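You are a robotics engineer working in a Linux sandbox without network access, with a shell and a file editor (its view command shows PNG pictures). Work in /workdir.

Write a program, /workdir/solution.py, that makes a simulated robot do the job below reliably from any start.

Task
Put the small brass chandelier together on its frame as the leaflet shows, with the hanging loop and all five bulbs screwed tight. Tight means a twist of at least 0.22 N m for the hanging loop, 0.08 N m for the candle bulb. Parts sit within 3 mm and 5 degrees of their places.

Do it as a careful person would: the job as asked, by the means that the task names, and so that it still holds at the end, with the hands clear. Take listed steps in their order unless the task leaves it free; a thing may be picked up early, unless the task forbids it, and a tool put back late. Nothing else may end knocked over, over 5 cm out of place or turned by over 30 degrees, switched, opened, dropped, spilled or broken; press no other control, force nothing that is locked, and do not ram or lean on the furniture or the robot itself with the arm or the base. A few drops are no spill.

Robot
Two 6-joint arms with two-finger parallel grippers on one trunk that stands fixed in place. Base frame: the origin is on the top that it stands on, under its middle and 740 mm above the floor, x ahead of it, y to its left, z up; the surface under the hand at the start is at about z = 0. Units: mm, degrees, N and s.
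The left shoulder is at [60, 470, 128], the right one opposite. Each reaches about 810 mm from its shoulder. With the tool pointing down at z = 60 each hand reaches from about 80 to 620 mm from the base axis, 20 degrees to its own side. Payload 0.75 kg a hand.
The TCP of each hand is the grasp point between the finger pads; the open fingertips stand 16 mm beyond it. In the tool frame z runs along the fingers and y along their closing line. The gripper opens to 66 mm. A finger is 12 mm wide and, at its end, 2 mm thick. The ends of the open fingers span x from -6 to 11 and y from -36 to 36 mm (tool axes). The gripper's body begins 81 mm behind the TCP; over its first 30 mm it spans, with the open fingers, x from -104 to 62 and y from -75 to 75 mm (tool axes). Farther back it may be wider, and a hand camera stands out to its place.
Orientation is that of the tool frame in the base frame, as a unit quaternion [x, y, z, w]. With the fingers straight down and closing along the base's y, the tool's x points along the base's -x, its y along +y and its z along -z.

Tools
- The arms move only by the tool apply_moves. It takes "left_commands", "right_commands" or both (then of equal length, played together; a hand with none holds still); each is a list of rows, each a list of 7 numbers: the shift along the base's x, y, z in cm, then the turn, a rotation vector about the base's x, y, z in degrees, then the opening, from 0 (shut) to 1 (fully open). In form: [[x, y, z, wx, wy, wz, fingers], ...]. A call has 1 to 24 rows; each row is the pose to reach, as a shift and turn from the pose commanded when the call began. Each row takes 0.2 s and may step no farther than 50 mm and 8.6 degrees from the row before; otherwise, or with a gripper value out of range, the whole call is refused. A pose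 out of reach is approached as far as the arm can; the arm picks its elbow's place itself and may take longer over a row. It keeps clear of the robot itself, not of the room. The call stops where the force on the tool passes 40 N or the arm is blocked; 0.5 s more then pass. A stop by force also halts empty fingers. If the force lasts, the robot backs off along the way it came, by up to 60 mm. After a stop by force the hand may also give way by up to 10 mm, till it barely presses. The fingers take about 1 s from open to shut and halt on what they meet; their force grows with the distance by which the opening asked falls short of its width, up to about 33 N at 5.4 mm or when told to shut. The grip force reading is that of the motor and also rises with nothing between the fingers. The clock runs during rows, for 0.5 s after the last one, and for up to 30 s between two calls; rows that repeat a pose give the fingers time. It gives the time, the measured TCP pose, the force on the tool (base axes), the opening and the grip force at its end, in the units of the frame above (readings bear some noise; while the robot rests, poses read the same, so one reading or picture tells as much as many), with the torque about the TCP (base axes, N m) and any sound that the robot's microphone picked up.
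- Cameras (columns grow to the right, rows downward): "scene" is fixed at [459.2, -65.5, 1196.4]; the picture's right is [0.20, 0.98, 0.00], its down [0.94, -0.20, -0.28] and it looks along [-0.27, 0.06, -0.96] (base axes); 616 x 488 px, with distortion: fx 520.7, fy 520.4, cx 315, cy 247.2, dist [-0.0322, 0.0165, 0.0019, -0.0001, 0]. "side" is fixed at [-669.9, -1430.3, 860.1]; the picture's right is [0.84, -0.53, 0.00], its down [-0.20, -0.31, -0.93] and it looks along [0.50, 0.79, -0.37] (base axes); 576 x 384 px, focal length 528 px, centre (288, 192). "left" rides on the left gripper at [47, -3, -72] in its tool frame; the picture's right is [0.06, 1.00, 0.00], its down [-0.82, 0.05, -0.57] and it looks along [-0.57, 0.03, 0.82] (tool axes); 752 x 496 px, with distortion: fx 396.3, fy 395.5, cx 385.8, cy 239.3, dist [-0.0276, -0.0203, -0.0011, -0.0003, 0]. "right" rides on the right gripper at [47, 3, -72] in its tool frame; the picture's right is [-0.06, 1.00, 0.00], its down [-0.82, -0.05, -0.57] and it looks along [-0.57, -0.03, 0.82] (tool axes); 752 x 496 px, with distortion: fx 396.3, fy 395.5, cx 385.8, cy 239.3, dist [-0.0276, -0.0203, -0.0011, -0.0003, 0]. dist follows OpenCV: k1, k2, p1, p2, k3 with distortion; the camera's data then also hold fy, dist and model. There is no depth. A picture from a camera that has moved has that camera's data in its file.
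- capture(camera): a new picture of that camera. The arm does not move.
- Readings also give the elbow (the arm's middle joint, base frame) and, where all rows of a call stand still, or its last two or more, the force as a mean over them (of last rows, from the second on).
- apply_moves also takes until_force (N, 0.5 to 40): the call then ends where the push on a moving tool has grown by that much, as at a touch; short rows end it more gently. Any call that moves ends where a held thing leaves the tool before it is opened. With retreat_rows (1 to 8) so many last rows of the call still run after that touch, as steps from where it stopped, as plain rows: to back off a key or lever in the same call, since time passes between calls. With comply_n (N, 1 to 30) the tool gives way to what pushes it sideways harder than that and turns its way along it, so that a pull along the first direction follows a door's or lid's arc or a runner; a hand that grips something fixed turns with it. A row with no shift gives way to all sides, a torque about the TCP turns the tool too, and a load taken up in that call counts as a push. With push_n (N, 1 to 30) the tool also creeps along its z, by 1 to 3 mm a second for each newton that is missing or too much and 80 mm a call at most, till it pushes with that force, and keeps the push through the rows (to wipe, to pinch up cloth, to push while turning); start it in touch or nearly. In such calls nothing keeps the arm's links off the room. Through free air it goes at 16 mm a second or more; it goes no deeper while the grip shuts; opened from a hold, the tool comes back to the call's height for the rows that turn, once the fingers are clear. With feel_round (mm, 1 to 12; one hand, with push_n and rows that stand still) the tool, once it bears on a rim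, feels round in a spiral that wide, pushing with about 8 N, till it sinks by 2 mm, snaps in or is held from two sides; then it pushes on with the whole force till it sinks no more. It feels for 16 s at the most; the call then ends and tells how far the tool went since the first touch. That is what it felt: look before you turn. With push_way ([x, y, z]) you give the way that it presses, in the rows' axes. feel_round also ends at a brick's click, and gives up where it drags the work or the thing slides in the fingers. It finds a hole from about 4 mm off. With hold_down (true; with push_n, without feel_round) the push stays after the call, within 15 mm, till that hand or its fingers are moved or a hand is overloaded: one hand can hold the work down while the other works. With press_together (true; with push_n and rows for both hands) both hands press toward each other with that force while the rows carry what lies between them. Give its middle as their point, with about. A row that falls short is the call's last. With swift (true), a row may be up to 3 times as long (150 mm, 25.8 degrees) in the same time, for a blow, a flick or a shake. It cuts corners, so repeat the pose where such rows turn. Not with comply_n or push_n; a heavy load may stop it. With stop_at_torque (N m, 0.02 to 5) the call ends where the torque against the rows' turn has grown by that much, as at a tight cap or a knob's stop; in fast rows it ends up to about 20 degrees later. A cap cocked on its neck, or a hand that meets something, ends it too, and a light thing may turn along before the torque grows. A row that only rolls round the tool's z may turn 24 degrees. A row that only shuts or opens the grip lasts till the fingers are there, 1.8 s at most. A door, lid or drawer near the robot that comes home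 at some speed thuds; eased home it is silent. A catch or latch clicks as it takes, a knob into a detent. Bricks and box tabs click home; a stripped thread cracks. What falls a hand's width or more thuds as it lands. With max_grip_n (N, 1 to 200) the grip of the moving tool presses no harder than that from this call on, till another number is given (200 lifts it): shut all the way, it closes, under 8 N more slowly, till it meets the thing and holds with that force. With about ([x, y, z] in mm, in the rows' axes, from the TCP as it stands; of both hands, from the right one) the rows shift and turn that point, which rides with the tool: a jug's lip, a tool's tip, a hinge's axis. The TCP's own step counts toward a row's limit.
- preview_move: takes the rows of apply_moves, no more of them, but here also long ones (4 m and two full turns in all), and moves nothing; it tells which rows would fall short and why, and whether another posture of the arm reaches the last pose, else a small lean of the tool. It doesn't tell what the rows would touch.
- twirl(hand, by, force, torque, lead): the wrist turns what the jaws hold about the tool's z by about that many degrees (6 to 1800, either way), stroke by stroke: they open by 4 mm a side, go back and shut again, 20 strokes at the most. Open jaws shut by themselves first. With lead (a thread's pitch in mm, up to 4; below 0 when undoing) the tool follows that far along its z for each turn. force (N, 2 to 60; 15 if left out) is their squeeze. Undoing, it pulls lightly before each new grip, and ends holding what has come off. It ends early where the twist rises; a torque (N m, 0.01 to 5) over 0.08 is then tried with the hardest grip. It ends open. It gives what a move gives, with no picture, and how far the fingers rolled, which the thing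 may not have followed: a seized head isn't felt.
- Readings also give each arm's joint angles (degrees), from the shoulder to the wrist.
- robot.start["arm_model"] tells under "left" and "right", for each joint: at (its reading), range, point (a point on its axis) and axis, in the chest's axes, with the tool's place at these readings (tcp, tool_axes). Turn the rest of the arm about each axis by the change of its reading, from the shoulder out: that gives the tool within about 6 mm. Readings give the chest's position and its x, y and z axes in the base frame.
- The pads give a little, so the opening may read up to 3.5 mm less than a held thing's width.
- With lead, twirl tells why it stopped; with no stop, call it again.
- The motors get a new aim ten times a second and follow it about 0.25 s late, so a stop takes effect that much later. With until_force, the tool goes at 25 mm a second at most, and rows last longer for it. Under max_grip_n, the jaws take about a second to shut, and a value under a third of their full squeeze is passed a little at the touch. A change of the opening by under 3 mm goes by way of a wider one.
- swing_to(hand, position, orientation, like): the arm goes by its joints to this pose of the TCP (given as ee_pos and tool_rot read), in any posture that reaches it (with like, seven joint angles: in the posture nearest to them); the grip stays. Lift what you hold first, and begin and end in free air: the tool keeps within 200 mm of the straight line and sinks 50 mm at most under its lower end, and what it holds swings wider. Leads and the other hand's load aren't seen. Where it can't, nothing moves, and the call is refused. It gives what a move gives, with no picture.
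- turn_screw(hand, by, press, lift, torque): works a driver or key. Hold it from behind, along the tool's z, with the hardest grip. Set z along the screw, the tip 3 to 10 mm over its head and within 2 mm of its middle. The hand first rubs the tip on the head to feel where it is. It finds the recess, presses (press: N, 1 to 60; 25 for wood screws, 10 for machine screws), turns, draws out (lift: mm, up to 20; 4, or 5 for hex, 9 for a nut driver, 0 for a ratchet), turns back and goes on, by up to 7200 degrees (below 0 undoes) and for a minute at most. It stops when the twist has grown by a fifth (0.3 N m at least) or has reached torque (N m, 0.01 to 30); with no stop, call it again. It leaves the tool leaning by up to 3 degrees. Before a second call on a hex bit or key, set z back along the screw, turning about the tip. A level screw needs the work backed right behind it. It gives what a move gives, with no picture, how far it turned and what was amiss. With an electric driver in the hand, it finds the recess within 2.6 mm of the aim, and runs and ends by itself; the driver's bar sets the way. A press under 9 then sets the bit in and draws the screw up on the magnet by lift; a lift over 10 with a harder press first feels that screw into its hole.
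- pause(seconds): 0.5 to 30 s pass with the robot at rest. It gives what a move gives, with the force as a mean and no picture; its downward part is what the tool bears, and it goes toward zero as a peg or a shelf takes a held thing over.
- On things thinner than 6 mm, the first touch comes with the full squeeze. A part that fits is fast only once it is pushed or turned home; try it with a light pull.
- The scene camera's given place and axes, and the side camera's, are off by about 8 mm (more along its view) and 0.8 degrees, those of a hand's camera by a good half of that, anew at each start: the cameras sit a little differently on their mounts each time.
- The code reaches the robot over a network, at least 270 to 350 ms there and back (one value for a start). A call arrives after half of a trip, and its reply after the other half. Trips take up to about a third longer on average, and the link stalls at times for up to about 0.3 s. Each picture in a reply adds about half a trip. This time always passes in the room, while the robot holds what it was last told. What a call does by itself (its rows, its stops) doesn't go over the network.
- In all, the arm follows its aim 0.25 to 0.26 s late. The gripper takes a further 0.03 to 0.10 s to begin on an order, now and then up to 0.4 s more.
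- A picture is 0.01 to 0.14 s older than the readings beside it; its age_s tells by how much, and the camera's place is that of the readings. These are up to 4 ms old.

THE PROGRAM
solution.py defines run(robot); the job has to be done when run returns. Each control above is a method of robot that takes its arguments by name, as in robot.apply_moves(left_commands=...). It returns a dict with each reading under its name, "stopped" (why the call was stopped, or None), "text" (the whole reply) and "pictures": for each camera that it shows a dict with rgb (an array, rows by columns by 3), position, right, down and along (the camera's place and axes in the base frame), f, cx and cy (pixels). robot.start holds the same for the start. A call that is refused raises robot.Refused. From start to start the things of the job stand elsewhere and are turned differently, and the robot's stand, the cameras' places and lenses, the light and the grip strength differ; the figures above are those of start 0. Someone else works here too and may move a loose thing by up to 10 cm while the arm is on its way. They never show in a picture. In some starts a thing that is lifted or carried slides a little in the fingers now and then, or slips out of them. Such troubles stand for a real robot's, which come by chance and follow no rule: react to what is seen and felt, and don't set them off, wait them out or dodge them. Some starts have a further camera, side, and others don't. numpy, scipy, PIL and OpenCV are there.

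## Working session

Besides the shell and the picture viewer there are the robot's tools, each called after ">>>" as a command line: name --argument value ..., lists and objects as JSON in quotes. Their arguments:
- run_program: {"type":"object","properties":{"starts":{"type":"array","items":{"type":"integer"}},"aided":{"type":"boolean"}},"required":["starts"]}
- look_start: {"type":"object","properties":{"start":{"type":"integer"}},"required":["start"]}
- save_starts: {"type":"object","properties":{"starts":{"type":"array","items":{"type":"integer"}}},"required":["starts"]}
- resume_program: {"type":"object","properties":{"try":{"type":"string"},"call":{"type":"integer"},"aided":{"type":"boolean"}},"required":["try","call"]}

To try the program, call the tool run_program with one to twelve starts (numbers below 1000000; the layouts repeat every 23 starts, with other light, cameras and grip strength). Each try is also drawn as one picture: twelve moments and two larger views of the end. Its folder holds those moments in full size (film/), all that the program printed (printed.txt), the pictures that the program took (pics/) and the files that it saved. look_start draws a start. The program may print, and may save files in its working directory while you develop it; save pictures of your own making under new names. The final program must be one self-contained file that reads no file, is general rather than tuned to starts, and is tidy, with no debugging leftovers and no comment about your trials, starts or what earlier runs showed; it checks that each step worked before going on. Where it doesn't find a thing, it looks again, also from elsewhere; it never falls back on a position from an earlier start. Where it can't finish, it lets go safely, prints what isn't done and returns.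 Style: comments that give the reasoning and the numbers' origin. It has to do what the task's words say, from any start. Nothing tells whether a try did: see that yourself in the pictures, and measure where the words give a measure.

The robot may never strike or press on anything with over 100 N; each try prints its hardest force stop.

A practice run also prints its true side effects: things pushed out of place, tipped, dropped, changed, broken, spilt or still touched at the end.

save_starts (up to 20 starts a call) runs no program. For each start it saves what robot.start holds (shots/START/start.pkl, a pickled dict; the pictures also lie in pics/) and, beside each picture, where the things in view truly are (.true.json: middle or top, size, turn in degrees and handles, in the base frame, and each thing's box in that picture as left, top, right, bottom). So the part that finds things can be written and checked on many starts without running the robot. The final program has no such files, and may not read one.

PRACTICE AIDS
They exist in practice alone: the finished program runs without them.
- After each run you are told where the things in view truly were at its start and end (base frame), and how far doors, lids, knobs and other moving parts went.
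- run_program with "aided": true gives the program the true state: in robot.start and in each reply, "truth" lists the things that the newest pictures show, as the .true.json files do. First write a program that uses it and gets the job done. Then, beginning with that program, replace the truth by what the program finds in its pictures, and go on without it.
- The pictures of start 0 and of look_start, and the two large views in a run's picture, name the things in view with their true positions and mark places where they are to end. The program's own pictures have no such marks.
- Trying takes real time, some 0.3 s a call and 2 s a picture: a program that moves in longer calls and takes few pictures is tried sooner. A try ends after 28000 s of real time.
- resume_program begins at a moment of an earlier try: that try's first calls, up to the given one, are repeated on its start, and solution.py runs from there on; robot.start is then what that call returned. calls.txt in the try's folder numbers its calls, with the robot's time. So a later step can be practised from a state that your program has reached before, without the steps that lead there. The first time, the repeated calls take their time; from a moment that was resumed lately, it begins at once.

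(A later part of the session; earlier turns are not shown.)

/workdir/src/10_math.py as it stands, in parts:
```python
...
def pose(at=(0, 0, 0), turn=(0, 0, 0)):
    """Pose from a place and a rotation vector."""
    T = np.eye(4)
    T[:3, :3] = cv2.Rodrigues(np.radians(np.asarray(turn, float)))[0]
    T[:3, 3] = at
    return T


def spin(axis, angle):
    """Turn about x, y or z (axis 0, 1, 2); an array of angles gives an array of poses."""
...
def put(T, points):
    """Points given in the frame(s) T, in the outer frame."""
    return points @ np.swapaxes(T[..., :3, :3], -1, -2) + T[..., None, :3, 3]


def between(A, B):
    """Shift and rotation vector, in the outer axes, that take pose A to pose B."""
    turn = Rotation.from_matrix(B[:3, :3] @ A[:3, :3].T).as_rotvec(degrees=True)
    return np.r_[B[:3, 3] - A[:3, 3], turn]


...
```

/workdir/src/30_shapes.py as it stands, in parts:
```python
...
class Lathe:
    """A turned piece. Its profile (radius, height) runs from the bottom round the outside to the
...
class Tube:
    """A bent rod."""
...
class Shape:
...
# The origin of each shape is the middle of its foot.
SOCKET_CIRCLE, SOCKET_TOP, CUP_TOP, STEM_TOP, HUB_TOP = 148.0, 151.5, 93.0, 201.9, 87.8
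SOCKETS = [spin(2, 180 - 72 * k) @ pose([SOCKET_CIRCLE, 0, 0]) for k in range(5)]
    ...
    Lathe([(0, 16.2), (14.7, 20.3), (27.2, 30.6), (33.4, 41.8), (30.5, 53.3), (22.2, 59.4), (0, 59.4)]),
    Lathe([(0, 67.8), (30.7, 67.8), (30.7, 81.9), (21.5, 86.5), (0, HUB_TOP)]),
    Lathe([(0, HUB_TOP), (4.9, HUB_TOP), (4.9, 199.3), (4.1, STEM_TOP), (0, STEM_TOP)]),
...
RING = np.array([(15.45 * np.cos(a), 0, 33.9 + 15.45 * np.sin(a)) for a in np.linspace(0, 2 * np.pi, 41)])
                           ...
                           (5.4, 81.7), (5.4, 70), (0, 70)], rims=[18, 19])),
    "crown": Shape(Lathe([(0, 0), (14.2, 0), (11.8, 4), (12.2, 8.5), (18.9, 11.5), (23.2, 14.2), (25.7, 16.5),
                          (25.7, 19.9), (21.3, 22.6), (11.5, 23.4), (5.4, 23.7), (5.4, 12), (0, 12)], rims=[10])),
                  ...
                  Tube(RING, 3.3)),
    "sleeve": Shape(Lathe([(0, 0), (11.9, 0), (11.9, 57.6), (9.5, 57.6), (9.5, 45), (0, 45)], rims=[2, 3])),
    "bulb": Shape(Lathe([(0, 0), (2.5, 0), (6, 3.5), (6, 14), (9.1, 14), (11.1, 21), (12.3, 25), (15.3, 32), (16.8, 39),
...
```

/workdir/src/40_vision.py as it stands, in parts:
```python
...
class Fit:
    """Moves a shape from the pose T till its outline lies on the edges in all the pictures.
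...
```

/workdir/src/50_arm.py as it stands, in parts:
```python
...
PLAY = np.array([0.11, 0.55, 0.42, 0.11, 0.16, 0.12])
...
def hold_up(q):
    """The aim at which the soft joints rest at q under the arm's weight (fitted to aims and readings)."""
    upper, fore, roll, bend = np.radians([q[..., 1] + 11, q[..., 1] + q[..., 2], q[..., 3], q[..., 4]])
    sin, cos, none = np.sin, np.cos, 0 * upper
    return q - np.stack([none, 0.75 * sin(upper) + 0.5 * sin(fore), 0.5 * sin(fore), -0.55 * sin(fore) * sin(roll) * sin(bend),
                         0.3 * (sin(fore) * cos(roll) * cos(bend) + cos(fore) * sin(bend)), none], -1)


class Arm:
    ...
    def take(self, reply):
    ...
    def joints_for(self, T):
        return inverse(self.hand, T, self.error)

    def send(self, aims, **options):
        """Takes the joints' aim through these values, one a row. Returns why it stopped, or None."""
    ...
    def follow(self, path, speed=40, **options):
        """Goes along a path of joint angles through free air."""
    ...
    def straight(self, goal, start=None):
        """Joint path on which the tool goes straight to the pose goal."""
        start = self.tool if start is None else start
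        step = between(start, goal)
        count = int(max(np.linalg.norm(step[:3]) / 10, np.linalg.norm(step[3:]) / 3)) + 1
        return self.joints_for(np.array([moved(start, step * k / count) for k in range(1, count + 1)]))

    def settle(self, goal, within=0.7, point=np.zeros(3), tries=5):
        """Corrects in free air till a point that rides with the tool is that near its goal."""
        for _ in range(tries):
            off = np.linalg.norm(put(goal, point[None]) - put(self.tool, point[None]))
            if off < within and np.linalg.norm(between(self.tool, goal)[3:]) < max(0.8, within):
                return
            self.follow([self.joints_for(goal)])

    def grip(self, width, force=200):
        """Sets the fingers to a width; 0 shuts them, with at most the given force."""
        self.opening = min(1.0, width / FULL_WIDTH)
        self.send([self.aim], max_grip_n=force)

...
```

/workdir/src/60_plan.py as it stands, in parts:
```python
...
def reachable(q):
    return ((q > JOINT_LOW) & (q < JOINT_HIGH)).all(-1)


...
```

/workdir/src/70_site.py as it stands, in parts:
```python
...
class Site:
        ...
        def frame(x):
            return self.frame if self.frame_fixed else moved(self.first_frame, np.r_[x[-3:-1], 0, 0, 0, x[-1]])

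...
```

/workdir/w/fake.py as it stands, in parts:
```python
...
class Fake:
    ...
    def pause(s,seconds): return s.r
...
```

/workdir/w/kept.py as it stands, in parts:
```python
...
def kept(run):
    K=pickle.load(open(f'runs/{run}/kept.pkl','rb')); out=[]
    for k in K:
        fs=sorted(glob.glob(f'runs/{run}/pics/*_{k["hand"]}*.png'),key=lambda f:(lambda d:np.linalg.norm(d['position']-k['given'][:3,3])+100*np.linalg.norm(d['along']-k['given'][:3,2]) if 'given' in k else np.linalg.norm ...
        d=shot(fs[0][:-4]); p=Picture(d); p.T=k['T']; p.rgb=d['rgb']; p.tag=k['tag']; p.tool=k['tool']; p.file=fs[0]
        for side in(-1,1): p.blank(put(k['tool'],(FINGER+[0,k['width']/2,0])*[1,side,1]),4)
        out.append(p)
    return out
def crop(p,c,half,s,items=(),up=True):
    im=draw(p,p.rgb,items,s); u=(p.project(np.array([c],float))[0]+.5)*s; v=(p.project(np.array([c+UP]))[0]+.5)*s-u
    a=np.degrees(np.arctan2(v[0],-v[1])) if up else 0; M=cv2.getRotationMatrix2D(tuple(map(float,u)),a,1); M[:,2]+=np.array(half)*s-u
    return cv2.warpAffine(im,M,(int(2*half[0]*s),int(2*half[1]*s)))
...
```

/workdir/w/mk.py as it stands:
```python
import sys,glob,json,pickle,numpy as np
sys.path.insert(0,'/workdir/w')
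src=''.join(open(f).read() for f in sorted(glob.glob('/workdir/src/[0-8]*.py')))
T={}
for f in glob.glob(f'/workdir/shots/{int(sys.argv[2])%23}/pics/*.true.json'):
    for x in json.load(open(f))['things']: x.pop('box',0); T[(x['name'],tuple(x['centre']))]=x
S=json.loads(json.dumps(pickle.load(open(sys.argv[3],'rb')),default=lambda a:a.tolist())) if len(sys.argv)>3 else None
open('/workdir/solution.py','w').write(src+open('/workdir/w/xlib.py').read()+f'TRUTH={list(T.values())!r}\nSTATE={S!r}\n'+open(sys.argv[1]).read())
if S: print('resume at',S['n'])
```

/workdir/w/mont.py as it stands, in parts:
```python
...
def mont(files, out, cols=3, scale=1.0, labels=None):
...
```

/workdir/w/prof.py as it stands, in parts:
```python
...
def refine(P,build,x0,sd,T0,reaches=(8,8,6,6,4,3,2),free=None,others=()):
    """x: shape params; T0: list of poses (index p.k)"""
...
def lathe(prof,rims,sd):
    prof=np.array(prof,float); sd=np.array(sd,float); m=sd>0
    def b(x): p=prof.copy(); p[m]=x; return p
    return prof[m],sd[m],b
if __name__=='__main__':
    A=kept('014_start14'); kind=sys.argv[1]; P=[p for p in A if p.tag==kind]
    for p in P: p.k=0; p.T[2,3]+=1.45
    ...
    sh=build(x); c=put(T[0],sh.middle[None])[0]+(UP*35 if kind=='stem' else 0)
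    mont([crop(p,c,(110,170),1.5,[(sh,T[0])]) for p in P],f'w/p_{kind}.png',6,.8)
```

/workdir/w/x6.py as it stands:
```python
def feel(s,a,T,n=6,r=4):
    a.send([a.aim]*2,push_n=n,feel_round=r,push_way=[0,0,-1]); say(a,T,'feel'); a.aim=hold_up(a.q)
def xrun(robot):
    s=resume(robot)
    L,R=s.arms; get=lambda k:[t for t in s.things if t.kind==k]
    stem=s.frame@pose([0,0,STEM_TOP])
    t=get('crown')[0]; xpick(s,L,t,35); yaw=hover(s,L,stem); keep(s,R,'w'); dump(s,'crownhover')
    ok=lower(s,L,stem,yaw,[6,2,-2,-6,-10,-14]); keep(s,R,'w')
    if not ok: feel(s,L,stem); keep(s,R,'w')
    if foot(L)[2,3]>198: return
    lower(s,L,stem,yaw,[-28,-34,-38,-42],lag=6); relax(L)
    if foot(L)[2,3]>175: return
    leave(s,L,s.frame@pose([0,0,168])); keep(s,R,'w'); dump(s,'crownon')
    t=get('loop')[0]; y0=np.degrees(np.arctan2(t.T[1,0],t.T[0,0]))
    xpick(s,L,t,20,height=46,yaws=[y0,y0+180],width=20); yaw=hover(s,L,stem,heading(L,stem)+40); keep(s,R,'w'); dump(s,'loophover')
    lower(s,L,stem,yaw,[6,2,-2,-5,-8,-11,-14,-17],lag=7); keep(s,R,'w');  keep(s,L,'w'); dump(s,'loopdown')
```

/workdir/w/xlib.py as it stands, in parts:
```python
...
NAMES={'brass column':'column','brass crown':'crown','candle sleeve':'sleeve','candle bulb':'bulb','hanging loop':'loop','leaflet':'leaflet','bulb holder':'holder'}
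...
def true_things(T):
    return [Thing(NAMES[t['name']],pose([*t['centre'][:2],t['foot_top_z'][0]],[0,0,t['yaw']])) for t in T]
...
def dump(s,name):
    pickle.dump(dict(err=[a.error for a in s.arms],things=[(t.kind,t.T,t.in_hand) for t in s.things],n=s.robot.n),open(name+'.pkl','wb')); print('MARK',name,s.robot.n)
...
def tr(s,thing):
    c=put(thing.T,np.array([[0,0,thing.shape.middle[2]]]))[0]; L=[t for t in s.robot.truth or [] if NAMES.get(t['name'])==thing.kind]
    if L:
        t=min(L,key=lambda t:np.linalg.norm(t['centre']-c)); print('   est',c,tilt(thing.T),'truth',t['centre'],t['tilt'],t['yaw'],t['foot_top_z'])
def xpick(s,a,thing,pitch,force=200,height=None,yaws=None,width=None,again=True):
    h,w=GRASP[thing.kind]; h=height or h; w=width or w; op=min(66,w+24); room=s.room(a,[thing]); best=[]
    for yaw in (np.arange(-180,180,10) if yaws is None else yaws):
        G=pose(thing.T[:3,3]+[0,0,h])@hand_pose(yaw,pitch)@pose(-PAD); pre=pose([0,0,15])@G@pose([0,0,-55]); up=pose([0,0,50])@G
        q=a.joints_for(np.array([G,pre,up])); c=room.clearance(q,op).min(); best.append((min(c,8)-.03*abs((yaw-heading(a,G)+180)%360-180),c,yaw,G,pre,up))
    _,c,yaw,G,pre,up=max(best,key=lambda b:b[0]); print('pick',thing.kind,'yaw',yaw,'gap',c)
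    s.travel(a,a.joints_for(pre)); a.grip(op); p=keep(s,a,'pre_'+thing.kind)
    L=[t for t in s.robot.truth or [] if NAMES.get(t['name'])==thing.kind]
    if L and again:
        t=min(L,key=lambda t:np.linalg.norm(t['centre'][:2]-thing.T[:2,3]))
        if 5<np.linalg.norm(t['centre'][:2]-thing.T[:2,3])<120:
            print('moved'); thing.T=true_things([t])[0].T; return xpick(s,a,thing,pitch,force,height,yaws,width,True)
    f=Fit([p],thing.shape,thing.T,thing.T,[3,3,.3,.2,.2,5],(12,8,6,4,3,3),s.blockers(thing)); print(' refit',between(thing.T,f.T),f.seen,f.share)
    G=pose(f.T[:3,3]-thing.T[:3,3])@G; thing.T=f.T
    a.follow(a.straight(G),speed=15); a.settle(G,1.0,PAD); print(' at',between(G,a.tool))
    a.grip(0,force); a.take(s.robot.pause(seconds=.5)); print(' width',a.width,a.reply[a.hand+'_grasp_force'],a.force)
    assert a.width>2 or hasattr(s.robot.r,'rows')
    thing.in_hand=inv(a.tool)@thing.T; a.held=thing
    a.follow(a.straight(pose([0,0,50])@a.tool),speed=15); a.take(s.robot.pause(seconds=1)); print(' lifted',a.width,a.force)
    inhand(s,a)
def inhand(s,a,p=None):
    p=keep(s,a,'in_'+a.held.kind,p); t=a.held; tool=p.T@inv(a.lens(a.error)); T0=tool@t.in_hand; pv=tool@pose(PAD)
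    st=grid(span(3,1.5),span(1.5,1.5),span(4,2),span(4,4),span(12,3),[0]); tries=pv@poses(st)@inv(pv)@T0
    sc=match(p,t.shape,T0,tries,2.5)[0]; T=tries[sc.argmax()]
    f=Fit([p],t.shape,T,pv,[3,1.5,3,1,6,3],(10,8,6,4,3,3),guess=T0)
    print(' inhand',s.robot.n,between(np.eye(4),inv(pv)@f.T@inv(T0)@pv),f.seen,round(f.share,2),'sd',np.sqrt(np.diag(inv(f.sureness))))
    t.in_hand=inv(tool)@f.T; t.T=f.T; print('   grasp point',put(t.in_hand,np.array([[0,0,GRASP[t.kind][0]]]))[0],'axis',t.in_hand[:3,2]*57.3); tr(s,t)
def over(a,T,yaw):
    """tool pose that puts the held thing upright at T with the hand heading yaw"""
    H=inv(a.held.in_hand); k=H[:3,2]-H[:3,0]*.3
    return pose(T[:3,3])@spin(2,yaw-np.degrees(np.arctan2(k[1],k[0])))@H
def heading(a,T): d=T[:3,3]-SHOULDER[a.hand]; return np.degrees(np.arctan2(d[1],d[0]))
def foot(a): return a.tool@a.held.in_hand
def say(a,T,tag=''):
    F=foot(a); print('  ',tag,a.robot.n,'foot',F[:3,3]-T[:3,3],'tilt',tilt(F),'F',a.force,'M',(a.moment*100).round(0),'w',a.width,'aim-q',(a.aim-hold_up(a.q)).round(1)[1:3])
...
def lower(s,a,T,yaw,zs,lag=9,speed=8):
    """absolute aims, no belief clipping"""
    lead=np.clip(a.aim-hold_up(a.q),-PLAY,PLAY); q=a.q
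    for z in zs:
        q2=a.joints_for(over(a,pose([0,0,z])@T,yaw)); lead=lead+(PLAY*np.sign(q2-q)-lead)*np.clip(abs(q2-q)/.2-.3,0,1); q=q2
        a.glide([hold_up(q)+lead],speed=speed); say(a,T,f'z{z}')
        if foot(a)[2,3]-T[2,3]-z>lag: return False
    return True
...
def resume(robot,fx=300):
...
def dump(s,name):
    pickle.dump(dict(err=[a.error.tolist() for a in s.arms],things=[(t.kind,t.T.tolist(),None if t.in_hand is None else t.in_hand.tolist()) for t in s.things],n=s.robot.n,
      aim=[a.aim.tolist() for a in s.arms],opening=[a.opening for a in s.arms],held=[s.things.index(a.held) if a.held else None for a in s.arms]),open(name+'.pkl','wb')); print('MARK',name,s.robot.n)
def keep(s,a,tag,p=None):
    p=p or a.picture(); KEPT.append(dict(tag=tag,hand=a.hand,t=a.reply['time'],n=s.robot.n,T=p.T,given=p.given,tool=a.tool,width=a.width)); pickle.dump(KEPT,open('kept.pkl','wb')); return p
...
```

```bash
cd /workdir; export OMP_NUM_THREADS=1; python3 - <<'E'
p='w/xlib.py'; s=open(p).read()
a=s.index("    L=[t for t in s.robot.truth or [] if NAMES.get(t['name'])==thing.kind]\n    if L and again"); b=s.index("    f=Fit([p],thing.shape,thing.T,thing.T")
s=s[:a]+'''    def gone():
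        L=[t for t in s.robot.truth or [] if NAMES.get(t['name'])==thing.kind]
        if L:
            t=min(L,key=lambda t:np.linalg.norm(t['centre'][:2]-thing.T[:2,3]))
            if 8<np.linalg.norm(t['centre'][:2]-thing.T[:2,3])<120: print('moved',s.robot.n); thing.T=true_things([t])[0].T; return True
    if gone(): return xpick(s,a,thing,pitch,force,height,yaws,width)
'''+s[b:]
s=s.replace("    a.grip(0,force);","    keep(s,a,'at_'+thing.kind)\n    if gone(): a.follow(a.straight(pre),speed=15); return xpick(s,a,thing,pitch,force,height,yaws,width)\n    a.grip(0,force);")
s=s.replace("hasattr(s.robot.r,'rows')","type(s.robot.r).__name__=='Fake'")
open(p,'w').write(s)
E
python3 w/mk.py w/x6.py 14 w/s.pkl
```

```text
resume at 84
```

>>> resume_program --try "015_start14" --call 84 --aided true

```text
start 14: the program ran to its end; ended at 274 s after 75 calls; force stops 0; side effects: chand loop is still touched; picture: runs/018_start14/film.png
truly, at the start (base frame, mm): brass column middle [410.0, 265.0, 41.0], turned -107.0 degrees; brass crown middle [377.0, 369.0, 12.0], turned -84.0 degrees; candle sleeve middle [89.0, 329.0, 29.0], turned -114.0 degrees; candle sleeve middle [58.0, 274.0, 29.0], turned -95.0 degrees; candle sleeve middle [210.0, 189.0, 29.0], turned -130.0 degrees; candle sleeve middle [233.0, 350.0, 29.0], turned -104.0 degrees; candle sleeve middle [271.0, 223.0, 29.0], turned -122.0 degrees; hanging loop middle [311.0, 449.0, 27.0], turned -124.0 degrees; candle bulb middle [295.0, -214.0, 52.0], turned -117.0 degrees; candle bulb middle [265.0, -273.0, 52.0], turned -117.0 degrees; candle bulb middle [235.0, -332.0, 52.0], turned -117.0 degrees; candle bulb middle [339.0, -273.0, 52.0], turned -117.0 degrees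; candle bulb middle [309.0, -332.0, 52.0], turned -117.0 degrees; bulb holder middle [295.0, -288.0, 11.0], turned -117.0 degrees; leaflet middle [547.0, -206.0, 133.0], turned -87.0 degrees
truly, at the end (base frame, mm): brass column middle [301.0, 10.0, 127.0], turned -128.0 degrees; brass crown middle [300.0, 11.0, 180.0], turned -145.0 degrees; candle sleeve middle [89.0, 329.0, 29.0], turned -114.0 degrees; candle sleeve middle [58.0, 274.0, 29.0], turned -95.0 degrees; candle sleeve middle [210.0, 189.0, 29.0], turned -130.0 degrees; candle sleeve middle [233.0, 350.0, 29.0], turned -104.0 degrees; candle sleeve middle [271.0, 223.0, 29.0], turned -122.0 degrees; hanging loop middle [304.0, 9.0, 230.0], turned 157.0 degrees; candle bulb middle [295.0, -214.0, 52.0], turned -117.0 degrees; candle bulb middle [265.0, -273.0, 52.0], turned -117.0 degrees; candle bulb middle [235.0, -332.0, 52.0], turned -117.0 degrees; candle bulb middle [339.0, -273.0, 52.0], turned -117.0 degrees; candle bulb middle [309.0, -332.0, 52.0], turned -117.0 degrees; leaflet middle [547.0, -206.0, 133.0], turned -87.0 degrees; bulb holder middle [295.0, -288.0, 11.0], turned -117.0 degrees
.8  2.5] M [13.  4. -2.] w 50.8 aim-q [-0.1  0.5]
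   z-10 118 foot [-0.3 -0.4 -2.9] tilt [-0.5  0.8] F [ 0.6 -3.1  4.9] M [ 8.  2. -2.] w 50.8 aim-q [0.3 0.5]
   z-14 119 foot [-0.1 -0.7 -2.9] tilt [-0.7  1.2] F [ 0.7 -2.   6.2] M [7. 2. 1.] w 50.8 aim-q [0.6 0.8]
  STOP 121 stopped in row 2 (left hand): it sank and bears again, or is held from two sides; the commanded pose is now the measured one
  TEXT 121 the left tool went since the first touch: [1.2, -3.9, -35.0]
  TEXT 121 stopped in row 2 (left hand): it sank and bears again, or is held from two sides; the commanded pose is now the measured one
   feel 121 foot [  1.   -4.9 -37.7] tilt [-0.7  2. ] F [-0.  -0.5  4.8] M [-3.  1. -2.] w 50.8 aim-q [0. 0.]
   z-28 123 foot [  0.   -3.3 -26.4] tilt [-0.6  0.8] F [ 3.3 -6.6 -5.8] M [-22. -10.   2.] w 50.8 aim-q [ 0.  -0.5]
   z-34 124 foot [  0.2  -3.5 -29.5] tilt [-0.6  0.9] F [ 4.3 -6.6  4.3] M [4. 5. 0.] w 50.8 aim-q [0.5 0.6]
   z-38 125 foot [  0.3  -3.2 -33. ] tilt [-0.6  0.9] F [ 2.9 -5.8  3.7] M [ 4. -1. -3.] w 50.8 aim-q [0.6 0.7]
   z-42 126 foot [  0.5  -3.5 -36.7] tilt [-0.7  1.2] F [ 2.2 -5.5  4.3] M [2. 6. 2.] w 50.8 aim-q [0.8 0.5]
   est [300.   10.  179.8] [0. 0.] truth [300.0, 11.0, 180.0] 0 -145.0 [168.0, 192.0]
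MARK crownon 132
pick loop yaw 56.0 gap 25.0
 refit [-0.2 -0.4 -0.  -0.  -0.  -0.5] 142 0.8450704225352113
 at [-0.3  0.8 -0.5 -0.1  0.   0.3]
 width 5.2 33.0 [-0.5  0.2  2.7]
 lifted 5.2 [ 0.5  0.2 -2.4]
 inhand 144 [ 2.7  1.8 -1.5  0.1 -1.2 -0.4] 204 0.84 sd [0.5 0.2 0.7 0.2 0.8 0.5]
   grasp point [ 7.9  1.6 15.1] axis [-18.4   0.1 -54.3]
   est [312.6 446.6  78.6] [-1.2 -0.8] truth [313.0, 447.0, 79.0] 0 -124.0 [52.0, 106.0]
 sighted True
 inhand 146 [ 1.   0.1 -2.1  0.5 -1.1  0. ] 207 0.77 sd [0.5 0.2 0.7 0.2 0.9 0.5]
   grasp point [ 8.8  1.6 13.2] axis [-17.4   0.6 -54.6]
   est [301.6   9.1 257.6] [-0.7  1.1] truth [303.0, 9.0, 257.0] 1 157.0 [230.0, 285.0]
   hover 152 foot [ 1.  -0.4 15.4] tilt [-0.2  0.2] F [ 1.  -1.4  1.3] M [10.  3. -2.] w 5.2 aim-q [0.3 1.4]
MARK loophover 153
   z6 154 foot [ 1.4 -1.   5.7] tilt [-0.2 -0.1] F [ 3.2 -6.2  2. ] M [11. 10.  3.] w 5.2 aim-q [-1.1  1.3]
   z2 155 foot [ 1.2 -1.1  2.1] tilt [-0.  -0.1] F [ 2.5 -5.9  2.5] M [5. 8. 1.] w 5.2 aim-q [-1.2  1.6]
   z-2 156 foot [ 1.4 -0.8  2.1] tilt [-0.3  0.4] F [ 1.8 -4.4  4.5] M [ 6. 11. -1.] w 5.2 aim-q [-0.7  1.4]
   z-5 157 foot [ 1.5 -0.5  2.1] tilt [-0.5  0.7] F [ 3.  -5.7  7.2] M [5. 9. 3.] w 5.2 aim-q [-0.4  1.5]
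MARK loopdown 159
```

```bash
cd /workdir; export OMP_NUM_THREADS=1; head -26 runs/018_start14/printed.txt | cut -c1-200; cat > w/show.py <<'E'
from kept import *
P=kept(sys.argv[1]); print([(i,p.tag,p.file[-13:]) for i,p in enumerate(P)])
idx=[int(i) for i in sys.argv[2].split(',')] if len(sys.argv)>2 else range(len(P))
mont([cv2.rotate((255*(P[i].rgb[:400,100:650,::-1]/255)**.7).astype(np.uint8),cv2.ROTATE_180) for i in idx],'w/a.png',3 if len(idx)<10 else 4,1 if len(idx)<10 else .7,[f'{i} {P[i].tag}' for i in idx])
E
python3 w/show.py 018_start14
```

```text
pick crown yaw 0 gap 6.578901463932942
 refit [-0.3 -0.  -0.1 -0.   0.  -0. ] 117 0.7777777777777778
 at [-0.  -0.  -0.4 -0.1  0.   0.4]
moved 92
pick crown yaw -10 gap 6.578901463932771
 refit [-0.9 -0.5 -0.1  0.   0.  -0. ] 116 0.7758620689655172
 at [ 0.8  0.  -0.2  0.1  0.1  0.2]
 width 52.2 33.0 [ 2.  -1.1  0.2]
 lifted 52.4 [ 0.6  0.2 -2.8]
 inhand 104 [ 1.4  1.9  1.8 -0.1 -3.3  0.9] 196 0.51 sd [0.3 0.2 0.5 0.9 0.4 1.6]
   grasp point [2.9 1.2 7.3] axis [-30.   -0.4 -48.8]
   est [379.  305.7  59.2] [-3.6  0.1] truth [377.0, 307.0, 62.0] 0 -96.0 [50.0, 74.0]
 sighted True
 inhand 106 [-0.1 -0.1  0.4 -0.1 -0.1  0.6] 197 0.53 sd [0.2 0.2 0.5 0.9 0.4 1.6]
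   grasp point [2.7 1.2 7.7] axis [-29.9  -0.9 -48.9]
   est [299.5   7.2 239.5] [-0.1 -0. ] truth [299.0, 10.0, 243.0] 3 -148.0 [229.0, 257.0]
   hover 112 foot [-0.7 -0.3 14. ] tilt [-0.   0.1] F [ 1.7 -2.9  0.9] M [11.  0.  3.] w 52.4 aim-q [-0.4  0.7]
MARK crownhover 113
   z6 114 foot [-0.7  0.1  7.6] tilt [-0.1  0.1] F [ 2.1 -4.3  1.3] M [ 9.  0. -3.] w 52.4 aim-q [-0.2  0.4]
   z2 115 foot [-0.8 -0.   4.2] tilt [-0.1  0.1] F [ 1.9 -3.7  1.3] M [11.  2.  2.] w 52.4 aim-q [-0.2  0.5]
   z-2 116 foot [-0.4 -0.6  1.4] tilt [-0.2  0.3] F [ 0.7 -3.1  1.1] M [ 6.  4. -1.] w 51.3 aim-q [-0.2  0.7]
   z-6 117 foot [-0.5 -0.1 -2.8] tilt [-0.2  0.3] F [ 0.5 -3.8  2.5] M [13.  4. -2.] w 50.8 aim-q [-0.1  0.5]
   z-10 118 foot [-0.3 -0.4 -2.9] tilt [-0.5  0.8] F [ 0.6 -3.1  4.9] M [ 8.  2. -2.] w 50.8 aim-q [0.3 0.5]
   z-14 119 foot [-0.1 -0.7 -2.9] tilt [-0.7  1.2] F [ 0.7 -2.   6.2] M [7. 2. 1.] w 50.8 aim-q [0.6 0.8]
  STOP 121 stopped in row 2 (left hand): it sank and bears again, or is held from two sides; the commanded pose is now the measured one
  TEXT 121 the left tool went since the first touch: [1.2, -3.9, -35.0]
[(0, 'pre_crown', '/117_left.png'), (1, 'at_crown', '/120_left.png'), (2, 'pre_crown', '/124_left.png'), (3, 'at_crown', '/128_left.png'), (4, 'in_crown', '/133_left.png'), (5, 'in_crown', '/136_left.png'), (6, 'w', '143_right.png'), (7, 'w', '151_right.png'), (8, 'w', '154_right.png'), (9, 'w', '165_right.png'), (10, 'pre_loop', '/168_left.png'), (11, 'at_loop', '/172_left.png'), (12, 'in_loop', '/178_left.png'), (13, 'in_loop', '/180_left.png'), (14, 'w', '188_right.png'), (15, 'w', '193_right.png'), (16, 'w', '/194_left.png')]
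```

View /workdir/w/a.png

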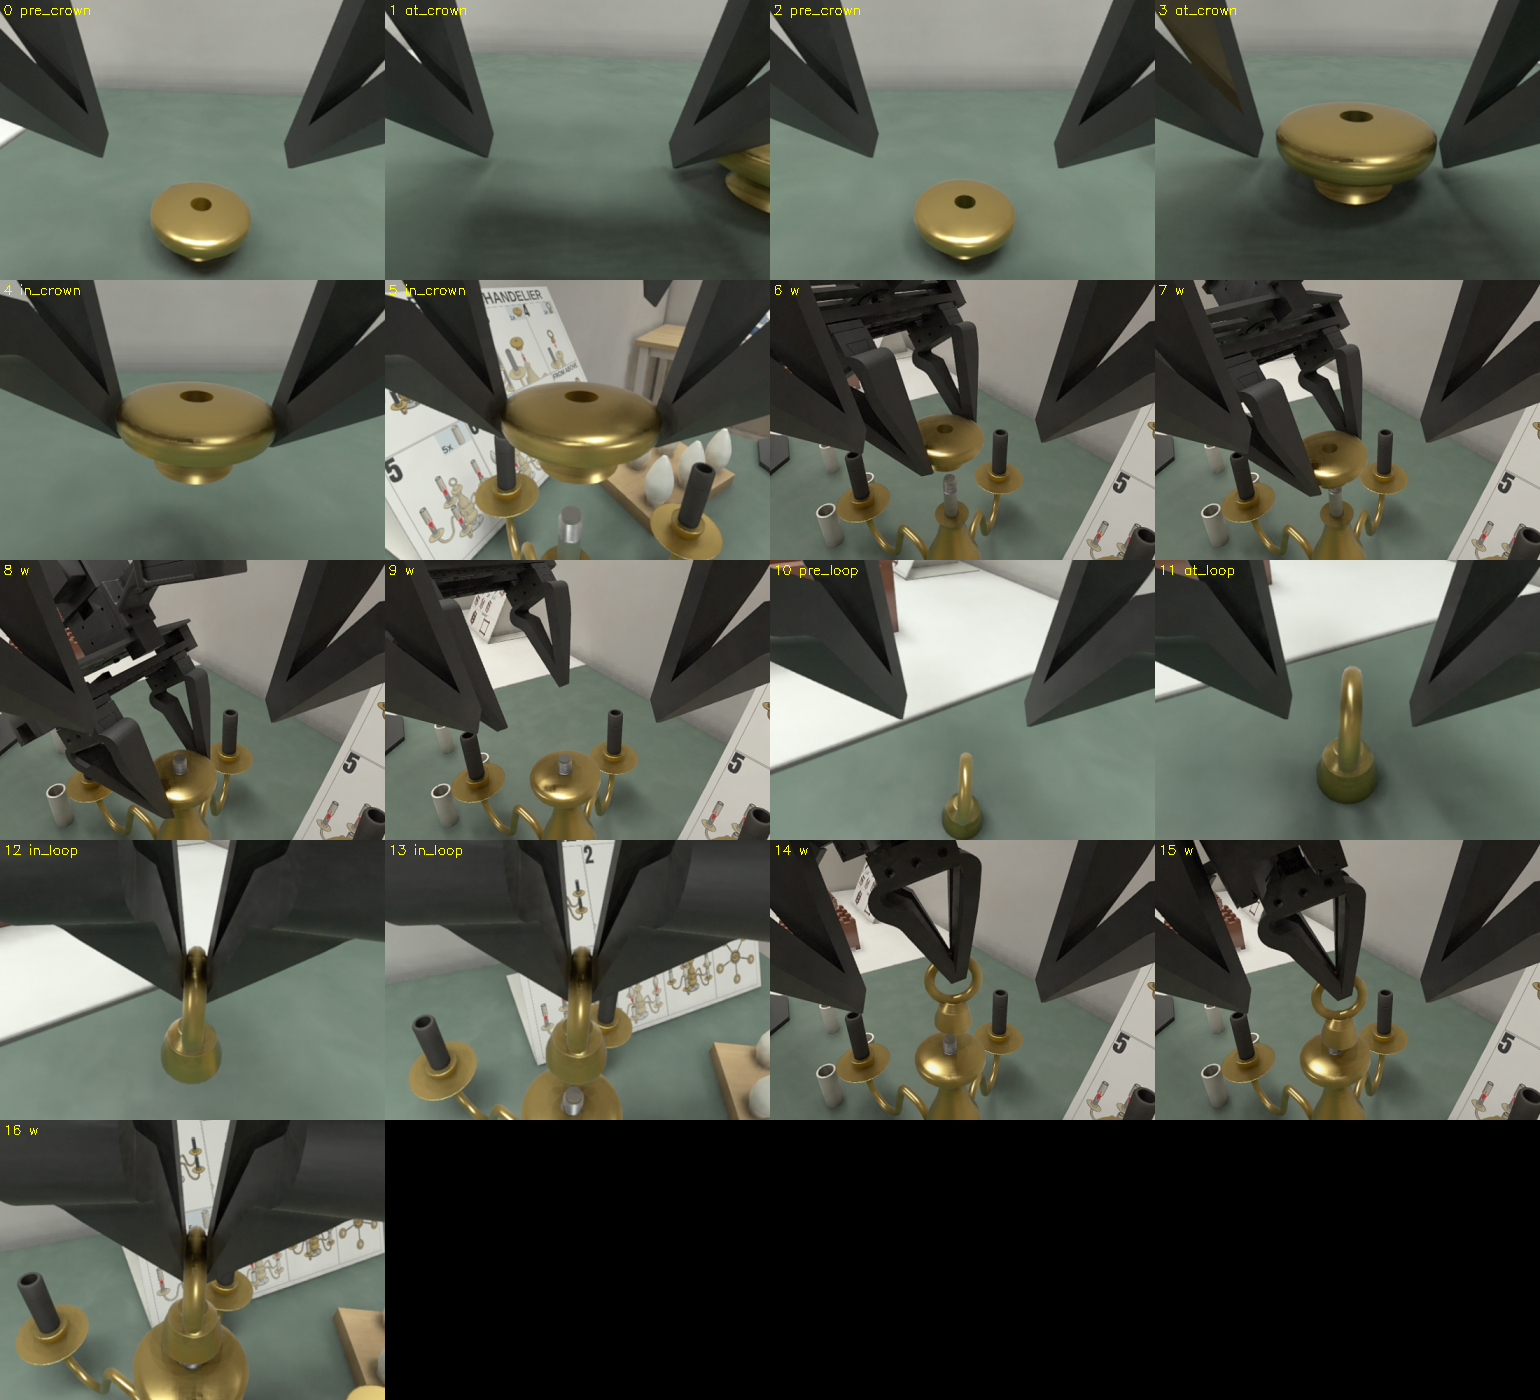

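```bash
cd /workdir; export OMP_NUM_THREADS=1; cat > w/prof2.py <<'E'
from prof import *
A=kept('014_start14'); B=kept('018_start14'); kind=sys.argv[1]
for p in A: p.T[2,3]+=1.4
a,z,f=(1,0),(0,1),(1,1); o=(0,0); extra=lambda x:[]; ex=[]; exs=[]
tab=[2,2,.05,.05,.05,5]; air=[1.5,1.5,1,2,2,3]
if kind=='crown':
    P=[A[i] for i in(6,8,10,11)]+[B[i] for i in(0,2,3,4,5,9)]; K=[0,0,0,0,1,2,2,3,4,5]
    T0=[pose([419,324.5,0]),pose([377,369,0]),pose([375,304,0]),pose([377,307,50]),pose([299,10,231]),pose([300,10.5,168])]; free=[tab,tab,tab,air,air,[.5,.5,.5,.2,.2,.2]]
    pr=[(0,0),(14.2,0),(12.2,2.5),(11.6,6),(14,9),(19,11),(23.5,13),(25.5,15),(26,17),(25.2,19.2),(22,21.3),(14,23),(5.4,23.7),(5.4,12),(0,12)]; rims=[12]; sd=[o,a,a,a,f,z,f,a,a,a,z,z,f,o,o]; x_=(0,0)
if kind=='loop':
    P=[A[i] for i in range(12,18)]+[B[i] for i in(10,11,12,13)]; K=[0]*8+[1,2]
    T0=[pose([311,449,0],[0,0,-124]),pose([313,447,52],[0,0,-124]),pose([303,9,230.5],[0,0,157])]; free=[tab,air,air]
    pr=[(0,0),(12.8,0),(11.8,6.5),(9.9,13.3),(4.5,19.5),(0,19.5)]; rims=[3]; sd=[o,a,a,f,z,o]; ex=[15.45,33.9,3.3]; exs=[1,1,1]
    extra=lambda x:[Tube([(x[0]*np.cos(a),0,x[1]+x[0]*np.sin(a)) for a in np.linspace(0,2*np.pi,41)],x[2])]
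for p,k in zip(P,K): p.k=k
x0,sd,b=lathe(pr,rims,sd); m=len(x0)
build=lambda x:Shape(Lathe(b(x[:m]),rims),*extra(x[m:]))
x,T,s=refine(P,build,np.r_[x0,ex],np.r_[sd,exs],T0,reaches=(10,8,8,6,6,4,3,2),free=free)
print([tuple(v) for v in b(x[:m]).round(1).tolist()],x[m:],'\nsd',s); [print(between(u,v)) for u,v in zip(T0,T)]
sh=build(x); mont([crop(p,put(T[p.k],sh.middle[None])[0],(135,110) if kind=='crown' else (70,120),1.5,[(sh,T[p.k])]) for p in P[-8:]],f'w/p_{kind}.png',4 if kind=='crown' else 8,1)
E
python3 w/prof2.py crown > w/o1.txt 2>&1 & python3 w/prof2.py loop; wait; cat w/o1.txt; python3 -c "
import cv2,numpy as np
a,b=[cv2.imread(f'w/p_{k}.png') for k in('crown','loop')]; cv2.imwrite('w/a.png',np.vstack([a,b[:,:a.shape[1]]]))"
```

```text
10 rms 1.18 w 0.51; 8 rms 0.69 w 0.64; 8 rms 0.62 w 0.67; 6 rms 0.53 w 0.64; 6 rms 0.52 w 0.64; 4 rms 0.42 w 0.56; 3 rms 0.36 w 0.49; 2 rms 0.33 w 0.48; 
[(0.0, 0.0), (12.9, 0.0), (12.2, 6.5), (9.9, 13.2), (4.5, 20.2), (0.0, 19.5)] [15.51 33.79  3.3 ] 
sd [0.03 0.04 0.02 0.07 0.16 0.03 0.07 0.01]
[-0.17 -0.23 -0.02 -0.02 -0.08 -0.41]
[ 0.32  0.03  0.35  0.76 -1.72  0.51]
[-0.51 -0.62 -0.16 -0.69  0.07 -0.86]
10 rms 1.38 w 0.38; 8 rms 0.69 w 0.6; 8 rms 0.55 w 0.66; 6 rms 0.44 w 0.65; 6 rms 0.43 w 0.66; 4 rms 0.36 w 0.59; 3 rms 0.31 w 0.53; 2 rms 0.3 w 0.51; 
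[(0.0, 0.0), (14.4, 0.0), (12.1, 2.5), (11.1, 6.0), (14.7, 8.8), (19.0, 11.0), (25.1, 13.5), (25.4, 15.0), (25.7, 17.0), (25.8, 19.2), (22.0, 21.5), (14.0, 23.0), (5.4, 23.4), (5.4, 12.0), (0.0, 12.0)] [] 
sd [0.06 0.37 0.39 0.29 0.25 0.23 0.05 0.08 0.05 0.05 0.04 0.07 1.   0.02 0.06]
[ 0.17 -0.14 -0.01 -0.   -0.01  0.  ]
[-0.3  -0.02  0.   -0.   -0.02  0.  ]
[-0.81 -0.35  0.    0.   -0.01 -0.  ]
[ 0.02 -0.75 -0.3  -0.17 -0.5  -0.  ]
[-0.87  0.09 -0.56  2.61  2.32  0.  ]
[ 0.21 -0.13  0.04 -0.03 -0.04 -0.  ]
```

View /workdir/w/a.png

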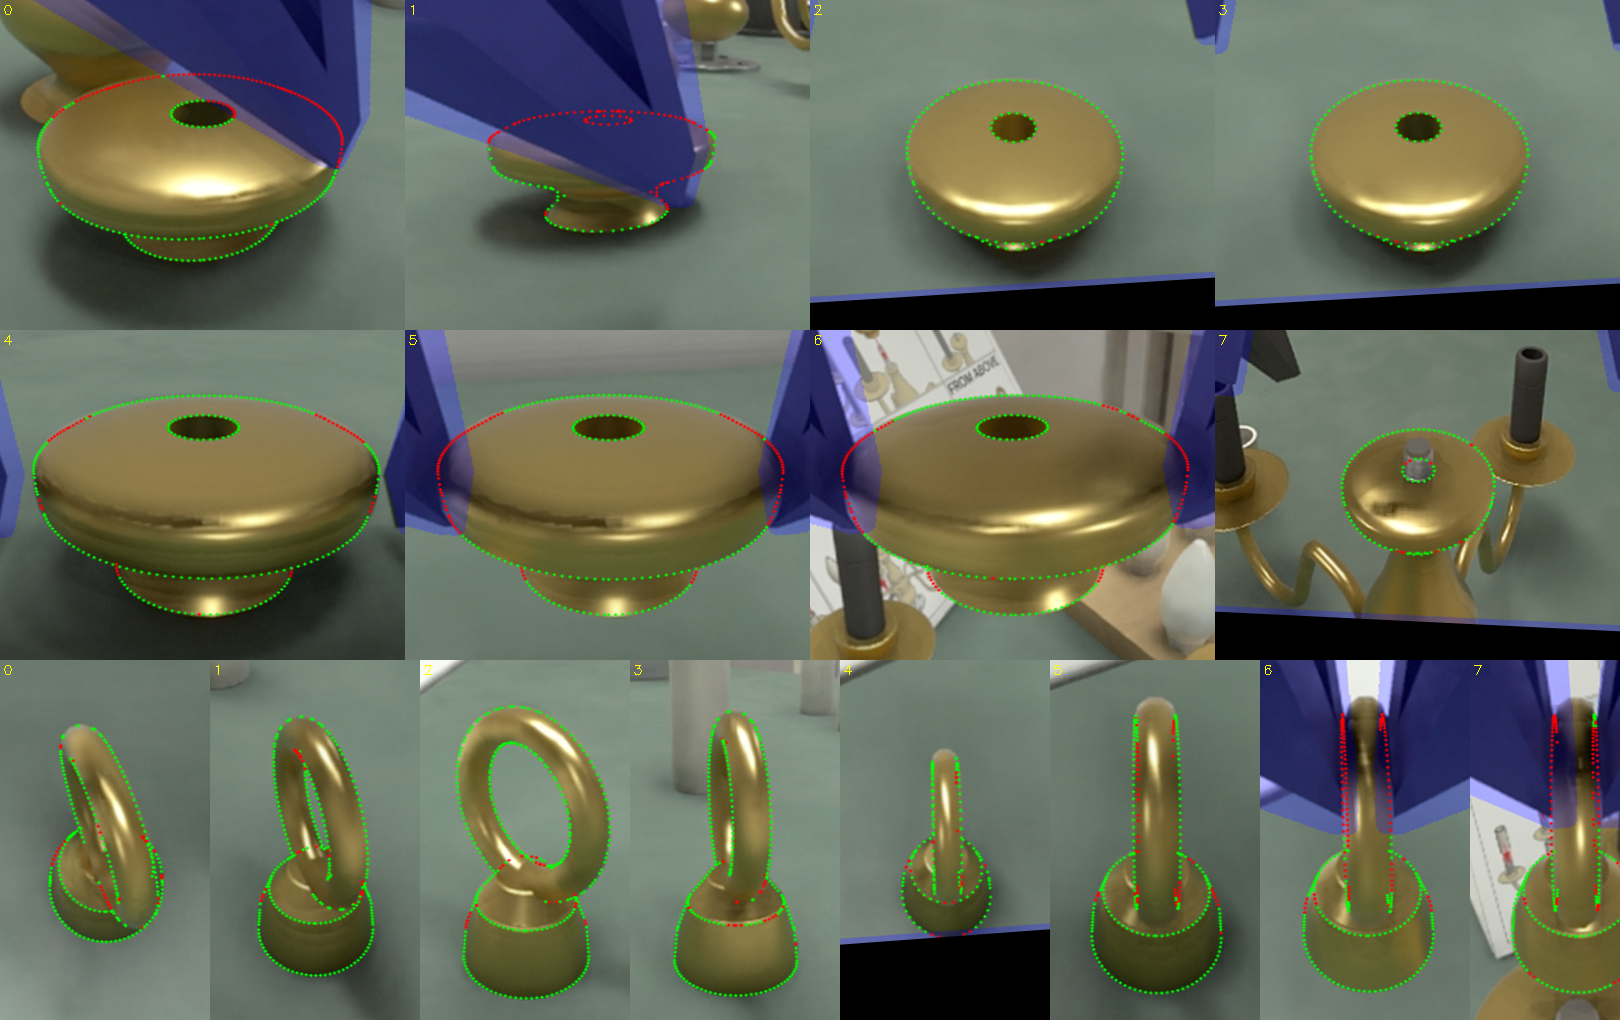

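```bash
cd /workdir; export OMP_NUM_THREADS=1; python3 - <<'E'
p='src/30_shapes.py'; s=open(p).read()
a=s.index('    "crown": Shape'); b=s.index('    "sleeve": Shape')
s=s[:a]+'''    "crown": Shape(Lathe([(0, 0), (14.3, 0), (12, 2.5), (11.1, 6), (14.7, 8.8), (19, 11), (24.9, 13.5), (25.7, 16.5),
                          (25.7, 19.1), (22, 21.3), (14, 22.9), (5.4, 23.4), (5.4, 12), (0, 12)], rims=[11])),
    "loop": Shape(Lathe([(0, 0), (12.9, 0), (11.7, 6.5), (9.9, 13.2), (4.5, 20), (0, 20)], rims=[3]), Tube(RING, 3.3)),
'''+s[b:]
s=s.replace("STEM_TOP, HUB_TOP = 148.0, 151.5, 93.0, 201.9, 87.8","STEM_TOP, HUB_TOP = 148.0, 151.5, 93.0, 201.9, 86.3")
s=s.replace("(30.7, 81.9), (21.5, 86.5), (0, HUB_TOP)","(30.7, 81.9), (21.5, HUB_TOP), (0, HUB_TOP)")
open(p,'w').write(s)
E
cat >> w/xlib.py <<'E'
def feel(s,a,T,n=6,r=4):
    a.send([a.aim]*2,push_n=n,feel_round=r,push_way=[0,0,-1]); say(a,T,'feel'); a.aim=a.q.copy()
def turn(s,a,T,angle,press,step=8,**opt):
    """turn about the vertical through T, from where the tool is, foot centred on the axis"""
    H=a.tool; c=T[:3,3]*[1,1,0]; n=int(abs(angle)/step)+1; lead=np.clip(a.aim-hold_up(a.q),-PLAY,PLAY); q=a.q; aims=[]
    off=(c-foot(a)[:3,3])*[1,1,0] if a.held else 0*c
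    for k in range(1,n+1):
        q2=a.joints_for(pose(c-[0,0,press])@spin(2,angle*k/n)@pose(off-c)@H); assert reachable(q2),q2
        lead=lead+(PLAY*np.sign(q2-q)-lead)*np.clip(abs(q2-q)/.2-.3,0,1); q=q2; aims.append(hold_up(q)+lead)
    st=a.send(aims+[aims[-1]],**opt)
    if st: a.aim=a.q.copy()
    print('   turned',between(H,a.tool)[3:],'rows',n); return st
def truth_of(s,kind,near):
    L=[t for t in s.robot.truth or [] if NAMES.get(t['name'])==kind]
    if L: t=min(L,key=lambda t:np.linalg.norm(t['centre']-near)); print('   truth',{k:v for k,v in t.items() if k not in('box','name')})
E
cat > w/x7.py <<'E'
def xrun(robot):
    s=resume(robot)
    L,R=s.arms; get=lambda k:[t for t in s.things if t.kind==k]; t=L.held
    stem=s.frame@pose([0,0,STEM_TOP]); tt=lambda:(keep(s,R,'w'),truth_of(s,'loop',stem[:3,3]))
    inhand(s,L); yaw=heading(L,stem)+30
    G=over(L,pose([0,0,10])@stem,yaw); L.follow(L.straight(G),speed=10); L.settle(G,.6,t.in_hand[:3,3]); say(L,stem,'hover'); tt()
    lower(s,L,stem,yaw,[4,0,-3,-6,-9,-12],lag=7); tt(); dump(s,'down')
    if foot(L)[2,3]>STEM_TOP-1: feel(s,L,stem,5,4); tt(); L.take(s.robot.pause(seconds=1)); say(L,stem,'paused')
    for k in range(3):
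        turn(s,L,stem,-20,5,4); say(L,stem,'turn'); tt()
    dump(s,'turned')
E
python3 w/mk.py w/x7.py 14 runs/018_start14/loophover.pkl
```

```text
resume at 153
```

>>> resume_program --try "018_start14" --call 153 --aided true

```text
start 14: the program ran to its end; ended at 299 s after 22 calls; force stops 0; side effects: none; picture: runs/019_start14/film.png
truly, at the start (base frame, mm): brass column middle [410.0, 265.0, 41.0], turned -107.0 degrees; brass crown middle [377.0, 369.0, 12.0], turned -84.0 degrees; candle sleeve middle [89.0, 329.0, 29.0], turned -114.0 degrees; candle sleeve middle [58.0, 274.0, 29.0], turned -95.0 degrees; candle sleeve middle [210.0, 189.0, 29.0], turned -130.0 degrees; candle sleeve middle [233.0, 350.0, 29.0], turned -104.0 degrees; candle sleeve middle [271.0, 223.0, 29.0], turned -122.0 degrees; hanging loop middle [311.0, 449.0, 27.0], turned -124.0 degrees; candle bulb middle [295.0, -214.0, 52.0], turned -117.0 degrees; candle bulb middle [265.0, -273.0, 52.0], turned -117.0 degrees; candle bulb middle [235.0, -332.0, 52.0], turned -117.0 degrees; candle bulb middle [339.0, -273.0, 52.0], turned -117.0 degrees; candle bulb middle [309.0, -332.0, 52.0], turned -117.0 degrees; bulb holder middle [295.0, -288.0, 11.0], turned -117.0 degrees; leaflet middle [547.0, -206.0, 133.0], turned -87.0 degrees
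truly, at the end (base frame, mm): brass column middle [301.0, 10.0, 127.0], turned -128.0 degrees; brass crown middle [300.0, 11.0, 180.0], turned -145.0 degrees; candle sleeve middle [89.0, 329.0, 29.0], turned -114.0 degrees; candle sleeve middle [58.0, 274.0, 29.0], turned -95.0 degrees; candle sleeve middle [210.0, 189.0, 29.0], turned -130.0 degrees; candle sleeve middle [233.0, 350.0, 29.0], turned -104.0 degrees; candle sleeve middle [271.0, 223.0, 29.0], turned -122.0 degrees; hanging loop middle [311.0, 449.0, 27.0], turned -124.0 degrees; candle bulb middle [295.0, -214.0, 52.0], turned -117.0 degrees; candle bulb middle [265.0, -273.0, 52.0], turned -117.0 degrees; candle bulb middle [235.0, -332.0, 52.0], turned -117.0 degrees; candle bulb middle [339.0, -273.0, 52.0], turned -117.0 degrees; candle bulb middle [309.0, -332.0, 52.0], turned -117.0 degrees; leaflet middle [547.0, -206.0, 133.0], turned -87.0 degrees; bulb holder middle [295.0, -288.0, 11.0], turned -117.0 degrees
ld meet the other arm; short by 16.0 mm and 8.0 degrees)
  TEXT 162 left hand out of reach, approached as far as the arm can: row 1 (row 1: the arm would meet the other arm; short by 17.0 mm and 8.0 degrees)
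  TEXT 163 left hand out of reach, approached as far as the arm can: row 1 (row 1: the arm would meet the other arm; short by 17.0 mm and 8.0 degrees)
   hover 163 foot [ 7.2 -6.4 40. ] tilt [-6.6  5. ] F [-1.1  1.6 -1.5] M [-4.  1.  1.] w 0.0 aim-q [0. 0.]
   truth {'centre': [311.0, 449.0, 27.0], 'size': [40.0, 27.0, 54.0], 'yaw': -124.0, 'tilt': 0, 'foot_top_z': [0.0, 54.0]}
  TEXT 165 left hand out of reach, approached as far as the arm can: row 1 (row 1: the arm would meet the other arm; short by 8.0 mm and 3.0 degrees)
   z4 165 foot [ 7.2 -6.4 40. ] tilt [-6.6  5. ] F [-0.6  2.9 -1. ] M [-4. -1. -5.] w 0.0 aim-q [0. 0.]
   truth {'centre': [311.0, 449.0, 27.0], 'size': [40.0, 27.0, 54.0], 'yaw': -124.0, 'tilt': 0, 'foot_top_z': [0.0, 54.0]}
MARK down 166
  STOP 167 stopped in row 2 (left hand): it sank and bears again, or is held from two sides; the commanded pose is now the measured one
  TEXT 167 the left tool went since the first touch: [0.1, -1.4, -20.5]
  TEXT 167 stopped in row 2 (left hand): it sank and bears again, or is held from two sides; the commanded pose is now the measured one
   feel 167 foot [  9.1  -8.2 -28.4] tilt [-5.5  5.3] F [ 1.9 -3.7  3.2] M [12.  5.  1.] w 0.0 aim-q [0. 0.]
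   truth {'centre': [311.0, 449.0, 27.0], 'size': [40.0, 27.0, 54.0], 'yaw': -124.0, 'tilt': 0, 'foot_top_z': [0.0, 54.0]}
   paused 169 foot [  9.1  -8.2 -28.4] tilt [-5.5  5.3] F [ 0.8 -1.7  1.7] M [9. 8. 4.] w 0.0 aim-q [0.9 0.5]
   turned [ -0.9  -0.2 -19.7] rows 6
   turn 170 foot [  0.   -1.3 -27.2] tilt [-3.4  7.8] F [ 1.  -2.4  0. ] M [ 3.  0. -2.] w 0.0 aim-q [-0.2  0.9]
   truth {'centre': [311.0, 449.0, 27.0], 'size': [40.0, 27.0, 54.0], 'yaw': -124.0, 'tilt': 0, 'foot_top_z': [0.0, 54.0]}
   turned [ -0.9   0.2 -20. ] rows 6
   turn 172 foot [ -0.6  -0.5 -24.4] tilt [-0.2  9.3] F [ 0.1  1.8 -1.1] M [-9. -6. -2.] w 0.0 aim-q [0.  0.8]
   truth {'centre': [311.0, 449.0, 27.0], 'size': [40.0, 27.0, 54.0], 'yaw': -124.0, 'tilt': 0, 'foot_top_z': [0.0, 54.0]}
   turned [ -1.4   0.6 -20. ] rows 6
   turn 174 foot [  0.4  -1.7 -18.3] tilt [ 3.8 10. ] F [-1.9  3.9 -1.9] M [-12.  -8.   3.] w 0.0 aim-q [0.6 1.4]
   truth {'centre': [311.0, 449.0, 27.0], 'size': [40.0, 27.0, 54.0], 'yaw': -124.0, 'tilt': 0, 'foot_top_z': [0.0, 54.0]}
MARK turned 175
```

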